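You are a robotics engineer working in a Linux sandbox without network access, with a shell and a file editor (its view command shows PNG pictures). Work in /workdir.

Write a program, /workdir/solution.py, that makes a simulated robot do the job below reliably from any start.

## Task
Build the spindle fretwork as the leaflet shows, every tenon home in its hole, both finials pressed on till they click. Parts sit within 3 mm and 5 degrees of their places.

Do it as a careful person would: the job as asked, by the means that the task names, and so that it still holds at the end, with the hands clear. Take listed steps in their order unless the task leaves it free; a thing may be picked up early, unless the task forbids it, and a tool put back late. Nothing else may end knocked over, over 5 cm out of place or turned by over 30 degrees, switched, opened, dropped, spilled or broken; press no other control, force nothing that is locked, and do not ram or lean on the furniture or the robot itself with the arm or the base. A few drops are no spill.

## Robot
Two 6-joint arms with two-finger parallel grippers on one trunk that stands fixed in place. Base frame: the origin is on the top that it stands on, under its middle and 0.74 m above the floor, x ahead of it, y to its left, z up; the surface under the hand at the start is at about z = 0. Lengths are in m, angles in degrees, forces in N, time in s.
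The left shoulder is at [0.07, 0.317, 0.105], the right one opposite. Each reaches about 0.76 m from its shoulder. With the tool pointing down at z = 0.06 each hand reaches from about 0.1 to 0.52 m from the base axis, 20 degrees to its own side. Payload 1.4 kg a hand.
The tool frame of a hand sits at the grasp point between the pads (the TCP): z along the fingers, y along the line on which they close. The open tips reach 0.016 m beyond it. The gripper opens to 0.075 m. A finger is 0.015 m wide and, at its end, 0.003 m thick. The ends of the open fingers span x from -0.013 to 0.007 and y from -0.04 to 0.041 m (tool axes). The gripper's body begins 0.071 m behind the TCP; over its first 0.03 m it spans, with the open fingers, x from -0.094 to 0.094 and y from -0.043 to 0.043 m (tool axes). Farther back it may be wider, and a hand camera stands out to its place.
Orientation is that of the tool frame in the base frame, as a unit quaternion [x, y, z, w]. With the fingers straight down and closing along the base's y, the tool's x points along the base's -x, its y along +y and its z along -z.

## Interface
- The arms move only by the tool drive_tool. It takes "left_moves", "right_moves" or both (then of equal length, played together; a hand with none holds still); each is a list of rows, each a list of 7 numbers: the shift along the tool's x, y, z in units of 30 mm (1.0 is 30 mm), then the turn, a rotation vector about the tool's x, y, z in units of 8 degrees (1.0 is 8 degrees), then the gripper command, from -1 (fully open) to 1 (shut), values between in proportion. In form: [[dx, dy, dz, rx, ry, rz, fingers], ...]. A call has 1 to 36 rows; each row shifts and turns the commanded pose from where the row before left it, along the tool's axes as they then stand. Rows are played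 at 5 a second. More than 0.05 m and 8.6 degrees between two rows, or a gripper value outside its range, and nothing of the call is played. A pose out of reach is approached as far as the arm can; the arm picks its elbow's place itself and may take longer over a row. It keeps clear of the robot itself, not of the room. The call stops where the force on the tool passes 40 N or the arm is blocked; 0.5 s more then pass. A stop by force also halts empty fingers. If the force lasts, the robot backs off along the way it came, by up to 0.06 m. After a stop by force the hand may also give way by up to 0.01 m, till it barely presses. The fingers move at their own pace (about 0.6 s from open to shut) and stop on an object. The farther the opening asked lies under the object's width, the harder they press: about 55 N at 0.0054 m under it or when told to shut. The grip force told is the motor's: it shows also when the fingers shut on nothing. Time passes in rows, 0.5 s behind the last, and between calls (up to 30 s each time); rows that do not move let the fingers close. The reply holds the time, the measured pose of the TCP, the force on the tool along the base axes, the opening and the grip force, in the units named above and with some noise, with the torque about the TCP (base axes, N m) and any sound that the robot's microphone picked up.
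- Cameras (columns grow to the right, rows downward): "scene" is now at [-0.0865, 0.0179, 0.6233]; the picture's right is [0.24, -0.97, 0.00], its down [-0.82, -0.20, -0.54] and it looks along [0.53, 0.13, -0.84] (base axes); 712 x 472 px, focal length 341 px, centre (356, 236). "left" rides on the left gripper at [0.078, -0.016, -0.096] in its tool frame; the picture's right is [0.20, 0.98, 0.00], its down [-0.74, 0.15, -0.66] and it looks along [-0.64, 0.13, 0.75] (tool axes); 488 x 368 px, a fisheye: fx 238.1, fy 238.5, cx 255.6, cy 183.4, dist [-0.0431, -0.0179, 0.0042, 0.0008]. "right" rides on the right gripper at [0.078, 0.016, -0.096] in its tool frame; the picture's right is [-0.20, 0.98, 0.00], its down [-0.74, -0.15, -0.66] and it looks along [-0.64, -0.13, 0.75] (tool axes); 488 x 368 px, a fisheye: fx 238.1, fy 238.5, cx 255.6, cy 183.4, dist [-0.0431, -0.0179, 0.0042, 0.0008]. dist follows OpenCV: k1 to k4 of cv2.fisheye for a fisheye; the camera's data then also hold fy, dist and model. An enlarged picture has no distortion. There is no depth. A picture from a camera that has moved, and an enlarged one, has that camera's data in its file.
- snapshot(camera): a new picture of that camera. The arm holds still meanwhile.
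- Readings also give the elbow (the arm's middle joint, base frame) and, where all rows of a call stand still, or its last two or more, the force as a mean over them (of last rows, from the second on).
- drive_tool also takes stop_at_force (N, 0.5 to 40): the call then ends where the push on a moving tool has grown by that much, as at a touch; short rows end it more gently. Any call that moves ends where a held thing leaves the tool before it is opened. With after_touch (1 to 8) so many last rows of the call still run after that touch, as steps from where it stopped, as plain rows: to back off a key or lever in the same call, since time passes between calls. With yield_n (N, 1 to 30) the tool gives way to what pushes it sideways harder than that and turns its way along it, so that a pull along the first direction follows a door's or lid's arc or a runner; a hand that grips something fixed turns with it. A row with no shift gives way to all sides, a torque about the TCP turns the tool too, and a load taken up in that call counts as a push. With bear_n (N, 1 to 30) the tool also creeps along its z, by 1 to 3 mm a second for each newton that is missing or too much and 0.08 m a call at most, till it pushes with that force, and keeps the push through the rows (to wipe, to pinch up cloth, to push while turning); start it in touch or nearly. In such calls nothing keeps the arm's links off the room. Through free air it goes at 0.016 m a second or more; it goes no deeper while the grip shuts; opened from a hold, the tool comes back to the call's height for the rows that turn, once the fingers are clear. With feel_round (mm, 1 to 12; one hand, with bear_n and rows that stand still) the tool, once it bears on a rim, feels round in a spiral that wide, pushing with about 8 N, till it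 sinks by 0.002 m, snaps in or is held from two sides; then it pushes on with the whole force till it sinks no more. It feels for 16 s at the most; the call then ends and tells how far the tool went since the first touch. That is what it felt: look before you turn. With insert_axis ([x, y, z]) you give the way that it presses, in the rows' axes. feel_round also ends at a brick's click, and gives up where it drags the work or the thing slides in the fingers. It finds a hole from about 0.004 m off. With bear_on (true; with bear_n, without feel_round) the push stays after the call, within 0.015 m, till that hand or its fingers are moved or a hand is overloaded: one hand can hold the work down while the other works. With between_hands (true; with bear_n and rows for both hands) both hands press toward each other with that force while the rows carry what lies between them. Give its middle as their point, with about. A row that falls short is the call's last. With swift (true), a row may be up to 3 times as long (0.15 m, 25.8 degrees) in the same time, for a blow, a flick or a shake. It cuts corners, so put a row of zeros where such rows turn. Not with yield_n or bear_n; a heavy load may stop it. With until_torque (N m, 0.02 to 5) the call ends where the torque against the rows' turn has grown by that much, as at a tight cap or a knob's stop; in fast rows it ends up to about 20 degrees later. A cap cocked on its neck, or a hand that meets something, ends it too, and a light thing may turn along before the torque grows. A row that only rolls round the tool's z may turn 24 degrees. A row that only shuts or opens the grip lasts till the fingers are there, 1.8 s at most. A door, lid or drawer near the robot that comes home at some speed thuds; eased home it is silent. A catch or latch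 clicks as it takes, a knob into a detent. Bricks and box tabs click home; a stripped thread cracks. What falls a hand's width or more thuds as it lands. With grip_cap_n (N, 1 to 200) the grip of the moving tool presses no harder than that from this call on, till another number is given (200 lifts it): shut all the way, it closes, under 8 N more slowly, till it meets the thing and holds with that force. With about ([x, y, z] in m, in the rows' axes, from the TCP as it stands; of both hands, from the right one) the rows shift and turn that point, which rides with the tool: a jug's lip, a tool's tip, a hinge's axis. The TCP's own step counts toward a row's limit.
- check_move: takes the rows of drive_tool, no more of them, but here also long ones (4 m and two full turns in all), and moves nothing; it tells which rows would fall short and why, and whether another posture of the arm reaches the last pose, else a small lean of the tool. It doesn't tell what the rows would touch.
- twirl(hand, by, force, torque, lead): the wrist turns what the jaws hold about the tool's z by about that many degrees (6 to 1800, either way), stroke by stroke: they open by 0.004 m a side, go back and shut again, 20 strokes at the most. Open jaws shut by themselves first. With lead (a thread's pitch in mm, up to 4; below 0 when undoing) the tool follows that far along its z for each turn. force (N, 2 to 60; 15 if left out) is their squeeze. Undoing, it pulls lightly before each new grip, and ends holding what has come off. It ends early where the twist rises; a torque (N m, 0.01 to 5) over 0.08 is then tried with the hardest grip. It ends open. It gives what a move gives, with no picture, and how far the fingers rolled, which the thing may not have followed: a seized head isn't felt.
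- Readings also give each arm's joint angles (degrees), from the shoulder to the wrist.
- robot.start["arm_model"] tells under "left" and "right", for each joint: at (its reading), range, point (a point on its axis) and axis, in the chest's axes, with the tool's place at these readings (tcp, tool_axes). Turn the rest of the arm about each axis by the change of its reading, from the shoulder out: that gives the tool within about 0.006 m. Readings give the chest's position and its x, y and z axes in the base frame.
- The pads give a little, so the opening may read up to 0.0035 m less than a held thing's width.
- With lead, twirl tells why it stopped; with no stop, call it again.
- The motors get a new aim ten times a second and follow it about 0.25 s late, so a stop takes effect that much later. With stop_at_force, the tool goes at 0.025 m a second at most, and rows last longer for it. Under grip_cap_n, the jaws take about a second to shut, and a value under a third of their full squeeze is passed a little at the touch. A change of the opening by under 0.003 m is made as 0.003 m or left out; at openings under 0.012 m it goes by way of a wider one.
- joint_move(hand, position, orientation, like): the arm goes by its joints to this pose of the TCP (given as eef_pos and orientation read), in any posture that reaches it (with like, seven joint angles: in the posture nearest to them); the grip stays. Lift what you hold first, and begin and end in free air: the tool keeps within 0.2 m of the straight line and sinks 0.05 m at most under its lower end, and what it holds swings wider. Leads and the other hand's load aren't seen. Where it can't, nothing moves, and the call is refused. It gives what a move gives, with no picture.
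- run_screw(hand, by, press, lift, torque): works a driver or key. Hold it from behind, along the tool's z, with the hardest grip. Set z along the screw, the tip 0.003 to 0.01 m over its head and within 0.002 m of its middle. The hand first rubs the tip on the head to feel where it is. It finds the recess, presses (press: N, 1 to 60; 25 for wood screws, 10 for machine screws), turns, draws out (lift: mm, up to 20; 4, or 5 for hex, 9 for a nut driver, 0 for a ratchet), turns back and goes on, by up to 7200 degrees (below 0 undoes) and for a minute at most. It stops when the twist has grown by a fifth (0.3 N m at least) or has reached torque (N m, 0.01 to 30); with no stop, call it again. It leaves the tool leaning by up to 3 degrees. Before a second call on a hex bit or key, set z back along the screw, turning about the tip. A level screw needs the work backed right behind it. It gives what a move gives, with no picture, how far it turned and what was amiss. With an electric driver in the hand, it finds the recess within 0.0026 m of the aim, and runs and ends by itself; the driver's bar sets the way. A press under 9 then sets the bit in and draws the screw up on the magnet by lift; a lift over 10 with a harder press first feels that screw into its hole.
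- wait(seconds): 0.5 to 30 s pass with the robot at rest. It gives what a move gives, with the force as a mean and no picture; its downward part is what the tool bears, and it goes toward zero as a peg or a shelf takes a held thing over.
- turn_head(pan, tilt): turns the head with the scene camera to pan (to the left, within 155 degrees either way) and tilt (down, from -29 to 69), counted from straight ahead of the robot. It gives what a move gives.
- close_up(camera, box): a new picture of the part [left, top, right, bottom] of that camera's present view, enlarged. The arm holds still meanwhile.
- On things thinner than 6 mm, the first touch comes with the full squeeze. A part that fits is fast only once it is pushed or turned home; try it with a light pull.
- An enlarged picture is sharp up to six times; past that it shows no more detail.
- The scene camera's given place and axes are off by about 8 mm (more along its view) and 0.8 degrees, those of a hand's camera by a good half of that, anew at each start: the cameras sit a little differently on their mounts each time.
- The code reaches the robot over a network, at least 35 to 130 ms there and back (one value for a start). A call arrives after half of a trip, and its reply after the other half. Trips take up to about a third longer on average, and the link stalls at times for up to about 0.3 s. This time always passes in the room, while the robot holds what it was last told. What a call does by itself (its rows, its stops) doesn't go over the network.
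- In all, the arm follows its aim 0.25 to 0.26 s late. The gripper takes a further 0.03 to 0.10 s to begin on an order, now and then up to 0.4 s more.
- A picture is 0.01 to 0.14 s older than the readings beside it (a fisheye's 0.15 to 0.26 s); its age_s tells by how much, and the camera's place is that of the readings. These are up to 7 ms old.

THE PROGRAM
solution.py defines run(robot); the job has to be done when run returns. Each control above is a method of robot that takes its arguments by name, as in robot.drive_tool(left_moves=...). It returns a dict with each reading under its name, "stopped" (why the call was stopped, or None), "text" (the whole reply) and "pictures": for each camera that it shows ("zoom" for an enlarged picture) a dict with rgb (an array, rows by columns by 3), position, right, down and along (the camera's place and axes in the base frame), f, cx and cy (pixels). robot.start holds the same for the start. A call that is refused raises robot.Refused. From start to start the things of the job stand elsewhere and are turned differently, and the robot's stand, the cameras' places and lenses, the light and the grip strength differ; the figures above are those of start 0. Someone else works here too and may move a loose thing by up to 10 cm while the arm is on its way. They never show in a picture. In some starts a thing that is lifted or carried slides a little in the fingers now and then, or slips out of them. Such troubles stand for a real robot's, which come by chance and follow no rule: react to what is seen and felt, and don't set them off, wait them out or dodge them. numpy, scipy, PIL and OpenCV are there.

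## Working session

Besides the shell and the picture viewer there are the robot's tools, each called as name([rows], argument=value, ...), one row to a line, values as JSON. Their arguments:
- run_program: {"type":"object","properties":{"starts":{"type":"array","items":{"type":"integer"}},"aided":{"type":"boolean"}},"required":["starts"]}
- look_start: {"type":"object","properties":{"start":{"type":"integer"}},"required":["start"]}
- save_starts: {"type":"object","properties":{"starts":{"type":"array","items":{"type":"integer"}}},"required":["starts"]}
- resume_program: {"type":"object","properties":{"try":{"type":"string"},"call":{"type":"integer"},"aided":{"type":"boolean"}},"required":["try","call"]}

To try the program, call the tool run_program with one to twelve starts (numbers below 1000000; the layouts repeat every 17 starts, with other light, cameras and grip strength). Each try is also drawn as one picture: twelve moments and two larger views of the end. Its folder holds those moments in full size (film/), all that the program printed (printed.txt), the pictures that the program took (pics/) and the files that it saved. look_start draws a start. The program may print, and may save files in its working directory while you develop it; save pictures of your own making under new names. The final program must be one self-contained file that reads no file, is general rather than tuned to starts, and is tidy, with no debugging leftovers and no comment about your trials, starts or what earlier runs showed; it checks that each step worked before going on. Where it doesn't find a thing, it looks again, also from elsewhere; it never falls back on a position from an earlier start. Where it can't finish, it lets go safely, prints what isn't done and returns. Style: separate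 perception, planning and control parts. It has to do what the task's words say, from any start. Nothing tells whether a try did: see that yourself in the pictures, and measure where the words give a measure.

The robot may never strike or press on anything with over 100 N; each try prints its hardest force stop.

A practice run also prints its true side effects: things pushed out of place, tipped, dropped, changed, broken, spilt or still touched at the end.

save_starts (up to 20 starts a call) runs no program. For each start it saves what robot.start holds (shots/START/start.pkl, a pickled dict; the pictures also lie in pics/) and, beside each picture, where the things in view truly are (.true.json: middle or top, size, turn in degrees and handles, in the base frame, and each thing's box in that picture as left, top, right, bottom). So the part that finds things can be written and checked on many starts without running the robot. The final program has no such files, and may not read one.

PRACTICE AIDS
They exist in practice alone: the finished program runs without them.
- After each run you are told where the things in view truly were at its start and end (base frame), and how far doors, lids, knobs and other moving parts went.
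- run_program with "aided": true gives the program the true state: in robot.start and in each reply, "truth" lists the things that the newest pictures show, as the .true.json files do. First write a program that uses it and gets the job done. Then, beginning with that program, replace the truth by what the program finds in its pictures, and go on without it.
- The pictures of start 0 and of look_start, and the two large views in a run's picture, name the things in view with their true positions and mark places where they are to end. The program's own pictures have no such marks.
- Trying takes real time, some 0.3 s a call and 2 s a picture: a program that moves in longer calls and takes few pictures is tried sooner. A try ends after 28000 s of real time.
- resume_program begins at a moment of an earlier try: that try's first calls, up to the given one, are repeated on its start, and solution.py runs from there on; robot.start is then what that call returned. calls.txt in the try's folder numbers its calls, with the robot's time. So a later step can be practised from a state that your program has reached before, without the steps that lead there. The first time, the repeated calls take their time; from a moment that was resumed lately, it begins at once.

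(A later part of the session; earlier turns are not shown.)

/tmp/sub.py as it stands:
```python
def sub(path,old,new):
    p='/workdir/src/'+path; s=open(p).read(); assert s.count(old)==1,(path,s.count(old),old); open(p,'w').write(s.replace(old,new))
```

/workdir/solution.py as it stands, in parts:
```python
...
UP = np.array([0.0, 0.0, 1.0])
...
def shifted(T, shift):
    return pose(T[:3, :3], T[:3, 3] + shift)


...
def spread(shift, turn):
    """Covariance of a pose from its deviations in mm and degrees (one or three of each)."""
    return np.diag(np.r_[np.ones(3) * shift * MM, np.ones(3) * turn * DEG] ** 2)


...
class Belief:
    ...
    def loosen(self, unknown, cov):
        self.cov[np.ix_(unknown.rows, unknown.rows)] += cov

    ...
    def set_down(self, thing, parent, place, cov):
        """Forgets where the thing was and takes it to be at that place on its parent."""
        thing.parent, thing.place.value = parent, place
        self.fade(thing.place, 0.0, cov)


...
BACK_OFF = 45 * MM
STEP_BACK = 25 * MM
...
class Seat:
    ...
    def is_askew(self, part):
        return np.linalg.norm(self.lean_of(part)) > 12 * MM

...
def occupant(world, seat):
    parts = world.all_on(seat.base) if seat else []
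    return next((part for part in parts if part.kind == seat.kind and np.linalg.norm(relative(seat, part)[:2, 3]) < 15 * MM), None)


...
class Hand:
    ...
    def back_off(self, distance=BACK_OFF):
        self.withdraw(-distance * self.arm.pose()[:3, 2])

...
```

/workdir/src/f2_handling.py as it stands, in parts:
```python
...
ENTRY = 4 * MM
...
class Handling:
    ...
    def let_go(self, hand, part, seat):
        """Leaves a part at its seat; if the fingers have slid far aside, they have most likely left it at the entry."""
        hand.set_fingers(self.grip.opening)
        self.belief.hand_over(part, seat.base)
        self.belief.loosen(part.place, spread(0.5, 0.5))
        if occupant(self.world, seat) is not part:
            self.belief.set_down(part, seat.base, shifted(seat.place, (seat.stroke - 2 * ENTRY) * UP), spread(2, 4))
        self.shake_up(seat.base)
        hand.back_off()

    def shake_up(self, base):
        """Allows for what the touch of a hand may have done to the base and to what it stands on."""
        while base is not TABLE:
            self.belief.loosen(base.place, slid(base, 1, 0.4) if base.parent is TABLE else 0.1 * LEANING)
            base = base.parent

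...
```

```bash
cd /workdir; for s in 93 64 3 15; do echo "--- $s"; grep -E "FORCE|judge (left|right)|TROUBLE|press |!!" runs/039_start$s/log.txt | sed -E 's/ +/ /g; s/merit.*//; s/TRUE \[[^]]* ([0-9.]+)\]/T\1/' | cut -c1-110; done | head -120; grep -B14 "force on the tool passed" runs/039_start64/log.txt | grep -vE " fit " | cut -c1-420 | head -24
```

```text
--- 93
#64 FORCE LEAN post h 11 lean 10 az 20
#68 judge left post True h [-0.] tip [ 3.4 -2.7] home False T95. tilt 2
#68 press left post tilt11 w28 
#70 judge left post True h [-0.1] tip [-0.2 -0.9] home True T95. tilt 0
#103 judge left post True h [0.2] tip [ 0.2 -0.8] home True T95. tilt 0
#139 FORCE LEAN spindle h 11 lean 10 az 205
#143 judge left spindle True h [-0.3] tip [-0.8 -1.4] home True T86. tilt 0
#175 judge left spindle True h [-0.1] tip [-0.4 -1.6] home True T86. tilt 0
#202 FORCE LEAN low dowel h 13 lean 9 az 133
#206 judge left low dowel True h [0.3] tip [-0.4 -0.5] home True T86. tilt 0
#247 judge left low dowel True h [0.] tip [ 0.1 -4.6] home False T86. tilt 1
#247 press left low dowel tilt11 w10 
#249 judge left low dowel True h [0.1] tip [ 0. -3.5] home False T86. tilt 1
#265 judge left low dowel True h [-0.] tip [-0. -0.1] home True T86. tilt 0
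#312 FORCE LEAN high dowel h 13 lean 11 az 80
#314 TROUBLE in advance the right arm cannot reach that pose
#327 press right high dowel tilt20 w10 
#330 judge right high dowel True h [0.5] tip [ 3.7 -1.2] home False T87. tilt 2
#354 judge right high dowel True h [-0.5] tip [-2. -0.7] home True T86. tilt 0
#357 FORCE SHIFT
--- 64
#59 FORCE LEAN post h 11 lean 11 az 24
#63 judge left post True h [-0.1] tip [ 8.4 -7.4] home False T95. tilt 4
#63 press left post tilt11 w28 
#65 judge left post True h [-0.1] tip [-3.1 5.7] home False T95. tilt 3
#65 press left post tilt11 w28 
#67 judge left post True h [-0.1] tip [-11.5 15.5] home False T95. tilt 8
#67 press left post tilt11 w28 
#69 judge left post True h [-0.5] tip [-21.4 18.9] home False T95. tilt 11
#69 press left post tilt11 w28 
#70 !! ['stopped in row 5 (left hand): the force on the tool passed its limit at 47 N (the readings are from a
#70 TROUBLE in travel_to the left arm was stopped: stopped in row 5 (left hand): the force on the tool passed 
#115 FORCE LEAN post h 13 lean 10 az 31
#119 judge left post True h [-0.1] tip [-0.2 -1.2] home True T95. tilt 0
#147 FORCE LEAN spindle h 10 lean 10 az 105
#151 judge left spindle True h [-0.1] tip [-0.8 -1.7] home True T86. tilt 0
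#187 judge left spindle True h [0.2] tip [-0.2 -1.8] home True T86. tilt 0
#219 judge left low dowel True h [0.3] tip [-0.3 -0.8] home True T86. tilt 0
#242 FORCE LEAN low dowel h 12 lean 11 az 118
#246 judge left low dowel True h [-0.1] tip [-0.8 -1.5] home True T86. tilt 0
#285 FORCE LEAN high dowel h 12 lean 9 az 144
#289 judge right high dowel True h [0.1] tip [ 0.5 -0.4] home True T86. tilt 0
#292 FORCE SHIFT
--- 3
#88 FORCE LEAN post h 11 lean 11 az 160
#92 judge left post True h [-0.3] tip [-0.4 -0.8] home True T95. tilt 0
#123 FORCE LEAN post h 10 lean 9 az 278
#127 judge left post True h [-0.1] tip [-1. -0.4] home True T95. tilt 0
#149 FORCE LEAN spindle h 10 lean 12 az 301
#153 judge left spindle True h [-0.] tip [ 1.3 -1.2] home True T86. tilt 1
#215 judge left spindle True h [-0.2] tip [ 0.8 -1.6] home True T86. tilt 0
#241 FORCE LEAN low dowel h 12 lean 11 az 30
#245 judge left low dowel True h [-0.] tip [ 0.6 -0.1] home True T86. tilt 0
#267 FORCE LEAN low dowel h 10 lean 11 az 240
#271 judge left low dowel True h [0.] tip [-0.4 -1.5] home True T86. tilt 0
#303 judge left high dowel True h [-0.1] tip [-0.3 -1.4] home True T86. tilt 0
#305 FORCE SHIFT
--- 15
#61 FORCE LEAN post h 12 lean 10 az 202
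#65 judge left post True h [-0.2] tip [-0.5 -1.2] home True T95. tilt 0
#96 judge left post True h [0.3] tip [ 0.1 -0.5] home True T95. tilt 0
#126 FORCE LEAN spindle h 11 lean 8 az 240
#130 judge left spindle True h [-0.2] tip [-2.5 -0.6] home True T86. tilt 1
#159 FORCE LEAN spindle h 9 lean 7 az 175
#163 judge left spindle True h [0.1] tip [-0.5 -3.4] home False T86. tilt 1
#163 press left spindle tilt11 w14 
#165 judge left spindle True h [-0.1] tip [-1.4 -1.3] home True T86. tilt 0
#197 FORCE LEAN low dowel h 9 lean 9 az 146
#201 judge left low dowel True h [10.2] tip [16.1 20.7] home False T94. tilt 9
#201 press left low dowel tilt11 w10 
#203 judge left low dowel True h [9.8] tip [15.2 19.9] home False T94. tilt 9
#229 judge left low dowel True h [0.3] tip [-0.6 -1.2] home True T86. tilt 0
#263 FORCE LEAN low dowel h 13 lean 9 az 100
#267 judge left low dowel True h [9.8] tip [21.9 4.4] home False T95. tilt 8
#267 press left low dowel tilt11 w10 
#269 judge left low dowel True h [10.8] tip [21. 4.9] home False T95. tilt 8
#296 judge left low dowel True h [3.1] tip [-2.5 0.6] home False T86. tilt 1
#296 press left low dowel tilt11 w10 
#298 judge left low dowel True h [0.] tip [ 0.7 -0.2] home True T86. tilt 1
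#324 FORCE LEAN high dowel h 11 lean 10 az 174
#328 judge left high dowel True h [0.3] tip [-0.8 -1.5] home True T86. tilt 0
#330 FORCE SHIFT
#67    try l post q0.84 n203 s40 o0.99 [295.4 -32.   23.6]  NO
#67    try l post q0.84 n203 s3 o0.99 [295.4 -32.   23.6]  
#67   judge left post True h [-0.1] tip [-11.5  15.5] home False  TRUE [292. -39.  95.] tilt 8
#67 == advance post 1 t=139
#67 press left post tilt11 w28 merit -0.0 at [287.7 -37.   93.8]
#69    try l post q0.17 n186 s8 o0.98 [293.3 -31.1  25.7]  NO
#69    try l post q0.82 n167 s22 o0.91 [292.2 -30.4  18.4]  
#69   judge left post True h [-0.5] tip [-21.4  18.9] home False  TRUE [290. -43.  95.] tilt 11
#69 == advance post 1 t=143
#69 press left post tilt11 w28 merit -0.2 at [285.3 -41.1  92.7]
#70 !! ['stopped in row 5 (left hand): the force on the tool passed its limit at 47 N (the readings are from after the stop); the commanded pose is now the measured one']
#70 TROUBLE in travel_to the left arm was stopped: stopped in row 5 (left hand): the force on the tool passed its limit at 47 N (the readings are from after the stop); the commanded pose is now the measured one
```

```bash
cd /workdir; python3 exp/mont.py runs/039_start64 4 1.2 63 65 67 69; awk '{n=substr($1,2)+0; if (n>=56 && n<=80) print}' runs/039_start64/log.txt | cut -c1-200 | head -60; grep -n "STEP_BACK\b.*=\|^BACK_OFF\|^HOVER" src/*.py | head -3; sed -n '/^def plan_route/,/^class Grip/p' src/d_plan.py; sed -n '/^class Obstacles/,/^def /p' src/d_plan.py
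```

```text
#57   push end 15.0 firm inf most 7 -> 13.2 | 20.6:1N(1,1;0) 17.9:1N(-0,0;0) 15.2:1N(-1,-1;0) 13.2:0N(-0,0;0)
#59   push end 13.0 firm inf most 14 -> 11.5 | 11.5:1N(-0,-0;0)
#59 FORCE LEAN post h 11 lean 11 az 24
#60   force -1.29
#63    fit l bottom rail q0.97 n64 s4 d0.5/0.6 
#63    try l post q0.83 n197 s15 o0.99 [299.5 -34.   23.6]  
#63   judge left post True h [-0.1] tip [ 8.4 -7.4] home False  TRUE [305. -29.  95.] tilt 4
#63 == advance post 1 t=132
#63 press left post tilt11 w28 merit -0.0 at [303.1 -30.2  94.3]
#65    fit l bottom rail q0.92 n61 s9 d2.8/0.6 
#65    try l post q0.81 n193 s5 o0.98 [298.8 -34.2  23.8]  
#65   judge left post True h [-0.1] tip [-3.1  5.7] home False  TRUE [298. -35.  95.] tilt 3
#65 == advance post 1 t=136
#65 press left post tilt11 w28 merit -0.0 at [295.9 -35.7  94.4]
#67    fit l bottom rail q0.16 n61 s2 d0.8/0.1 NO
#67    fit l bottom rail+ q0.98 n57 s15 d4.1/0.6 
#67    try l post q0.84 n203 s40 o0.99 [295.4 -32.   23.6]  NO
#67    try l post q0.84 n203 s3 o0.99 [295.4 -32.   23.6]  
#67   judge left post True h [-0.1] tip [-11.5  15.5] home False  TRUE [292. -39.  95.] tilt 8
#67 == advance post 1 t=139
#67 press left post tilt11 w28 merit -0.0 at [287.7 -37.   93.8]
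#69    fit l bottom rail q0.17 n63 s3 d2.1/0.2 NO
#69    fit l bottom rail+ q0.96 n57 s37 d5.9/0.8 NO
#69    try l post q0.17 n186 s8 o0.98 [293.3 -31.1  25.7]  NO
#69    try l post q0.82 n167 s22 o0.91 [292.2 -30.4  18.4]  
#69   judge left post True h [-0.5] tip [-21.4  18.9] home False  TRUE [290. -43.  95.] tilt 11
#69 == advance post 1 t=143
#69 press left post tilt11 w28 merit -0.2 at [285.3 -41.1  92.7]
#70 !! ['stopped in row 5 (left hand): the force on the tool passed its limit at 47 N (the readings are from after the stop); the commanded pose is now the measured one']
#70 TROUBLE in travel_to the left arm was stopped: stopped in row 5 (left hand): the force on the tool passed its limit at 47 N (the readings are from after the stop); the commanded pose is now the me
#70 == get_ready
#74    fit s bottom rail q0.98 n307 s30 d4.3/0.3 NO
#74    fit s bottom rail+ q0.98 n307 s9 d4.3/0.4 
#75    fit s top rail q0.98 n310 s1 d0.3/0.1 
#76    fit s rack q0.94 n187 s2 d0.5/0.2 
#77    fit s rack q0.91 n214 s5 d0.5/0.3 
#78    fit s ball q0.99 n116 s0 d0.1/0.2 
#79    fit s ball q0.98 n125 s0 d0.1/0.1 
#80    fit s ball q0.97 n113 s1 d0.1/0.2 
src/d_plan.py:11:BACK_OFF = 45 * MM
src/d_plan.py:12:STEP_BACK = 25 * MM
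src/d_plan.py:13:HOVER = 7 * MM
def plan_route(obstacles, start, goal, rng):
    """Postures from start to goal between which the arm can move freely, with a wide berth if there is room for it."""
    route = find_route(obstacles, start, goal, rng, 22 * MM, 1200) or find_route(obstacles, start, goal, rng, 10 * MM, 4000)
    if route is None:
        raise Trouble("no free way for the %s arm" % obstacles.arm.side)
    return route


def find_route(obstacles, start, goal, rng, berth, attempts):
    """Grows two random trees together; the clearance asked for rises from what the ends have to the berth."""
    ends, side = np.array([start, goal]), obstacles.arm.side
    tight, least_room = obstacles.clearance(ends), min(joint_room(side, ends).min() - 0.01, 0)

    def free(a, b):
        path = between(a, b, 10 * MM)
        away = joint_travel(path[:, None] - ends)
        needed = (tight[:, None] - [[[1.5 * MM]], [[5 * MM]]] + berth * np.maximum(away - 0.02, 0) / 0.15).min(2)
        needed = np.minimum(needed, [[berth], [0]])
        return (joint_room(side, path) >= least_room).all() and (obstacles.clearance(path) >= needed).all()

    def nearest(tree, posture):
        return tree[joint_travel(np.array([branch[-1] for branch in tree]) - posture).argmin()]

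    def draw(tree, hard):
        """A posture to grow toward: roughly on the way, a step upward from one in the tree, or tucked in or raised high."""
        sample = start + rng.random() * (goal - start) + rng.normal((0, -12, -15, 0, 0, 0), (20, 20, 25, 25, 20, 25)) * DEG
        if rng.random() < 0.35:
            tool = tool_pose(side, tree[-1 - int(len(tree) * rng.random() ** 2)][-1]) @ pose(rot_exp(rng.normal(0, 6 * DEG, 3)))
            raised = joints_for(side, shifted(tool, rng.normal(0.035 * UP, 0.015)))
            return sample if raised is None else raised
        if hard and rng.random() < 0.5:
            sample[1:] = (TUCKED if rng.random() < 0.75 else RAISED)[1:] + rng.normal(0, 3, 5) * DEG
        return sample

    if free(start, goal):
        return [start, goal]
    trees = [[start]], [[goal]]
    for attempt in range(attempts):
        grown, other = trees[attempt % 2], trees[1 - attempt % 2]
        sample = draw(grown, attempt > 40)
        branch = nearest(grown, sample)
        tip = branch[-1] + (sample - branch[-1]) * min(1, rng.uniform(0.03, 0.2) / joint_travel(sample - branch[-1]))
        if free(branch[-1], tip):
            grown.append(branch + [tip])
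            for meeting in (nearest(other, tip), other[-1]):
                if free(tip, meeting[-1]):
                    route = grown[-1] + meeting[::-1]
                    return shorten(route[::-1] if attempt % 2 else route, free)
    return None


def shorten(route, free):
    route = [route[0]] + [posture for a, b in zip(route, route[1:]) for posture in between(a, b, 0.06)[1:]]
    short, at = [route[0]], 0
    while at < len(route) - 1:
        at = next((k for k in range(len(route) - 1, at + 1, -1) if free(route[at], route[k])), at + 1)
        short.append(route[at])
    return short


class Grip:
class Obstacles:
    """What one arm, with a given finger gap and whatever it holds, has to keep clear of."""

    def __init__(self, world, arm, gap, loaded=True, ignore=()):
        self.arm, self.gap, self.fence = arm, gap, Fence(world.ground)
        self.failures = [tool for failed, tool in world.failures if failed is arm]
        held = world.riders(arm)
        self.load = np.zeros((0, 4))
        for thing in held if loaded else ():
            balls = thing.shape.spheres()
            self.load = np.r_[self.load, np.c_[carry(relative(arm, thing), balls[:, :3]), balls[:, 3]]]
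        self.solids = [(thing.shape, thing.pose()) for thing in world.things if thing not in held and thing not in ignore]
        self.solids += [(other.body(PARKED[side]), np.eye(4)) for side, other in world.arms.items() if other is not arm]
        self.solids += [(POLE, np.eye(4)), (world.clutter, np.eye(4))]

    def add(self, shape, T):
        self.solids.append((shape, T))
        return self

    def clearance(self, joints, table_factor=1.0):
        """For each posture, the least distance to anything (up to 40 mm) and how far the arm is inside the fence."""
        centres, radii = self.arm.balls_at(joints, self.gap, self.load)
        trunk = len(LINK_BALLS[0]) + len(LINK_BALLS[1])
        hand = trunk + len(LINK_BALLS[2]) + len(LINK_BALLS[3])
        own = np.linalg.norm(centres[:, hand::3, None] - centres[:, None, :trunk], axis=3) - radii[hand::3, None] - radii[:trunk]
        fenced = self.fence.distance(centres[:, trunk:].reshape(-1, 3)).reshape(len(centres), -1) - radii[trunk:]
        centres, radii = centres[:, len(LINK_BALLS[0]) + 2:], radii[len(LINK_BALLS[0]) + 2:]
        points, radii = centres.reshape(-1, 3), np.tile(radii, len(centres))
        room = np.minimum(table_factor * (points[:, 2] - radii), 40 * MM)
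        for shape, T in self.solids:
            near = ((points - carry(T, shape.middle)) ** 2).sum(1) < (shape.reach + radii + 40 * MM) ** 2
            if near.any():
                room[near] = np.minimum(room[near], shape.distance(carry(inverse(T), points[near])) - radii[near])
        own = np.minimum(own.min((1, 2)) + 5 * MM, foot_clearance(self.arm.side, joints, self.gap))
        return np.array([np.minimum(room.reshape(len(centres), -1).min(1), own), fenced.min(1)])


def joint_travel(change):
```

View /workdir/pics/m.png

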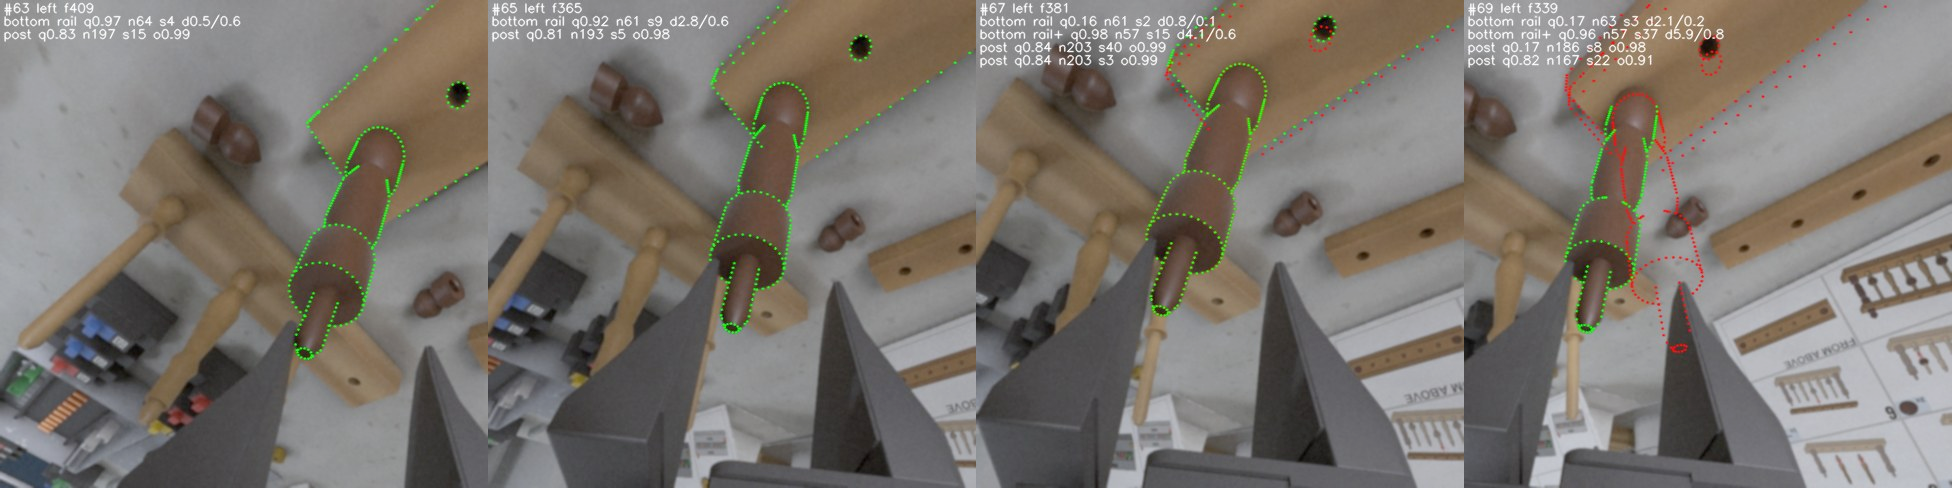

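```bash
cd /tmp; python3 - <<'E'
from sub import sub
sub('f2_handling.py','''        self.belief.loosen(part.place, spread(0.5, 0.5))
        if occupant(self.world, seat) is not part:
            self.belief.set_down(part, seat.base, shifted(seat.place, (seat.stroke - 2 * ENTRY) * UP), spread(2, 4))
        self.shake_up(seat.base)
        hand.back_off()
''','''        self.belief.loosen(part.place, spread(0.5, 0.5))
        way_back = BACK_OFF + STEP_BACK * seat.is_askew(part)  # a rod that rights itself would lean on a finger
        if occupant(self.world, seat) is not part:
            self.belief.set_down(part, seat.base, shifted(seat.place, (seat.stroke - 2 * ENTRY) * UP), spread(2, 4))
        self.shake_up(seat.base)
        hand.back_off(way_back)
''')
E
cd /workdir; cat src/[a-z]*.py > solution.py; rm -rf src_v10; cp -r src src_v10; python3 -m py_compile solution.py; awk '{ if (length>m) m=length } END {print m}' solution.py; diff <(cat src_v9/[a-z]*.py) solution.py | grep -c '^[<>]'; cd exp; OMP_NUM_THREADS=1 timeout 500 python3 t6.py 8 2>&1 | tail -3 | cut -c1-250
```

```text
134
66
8 (1s) ba2:L20(-2)+L37(-3) ba4:L25(-2)+L11(-0) ba6:L25(-2)+L37(-3) to4:L32@44(-5)+L-20@3(-2) fi1:L90(-4)+L15(-3) fi7:R70(-5)+R15(-3) cpu 11
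```

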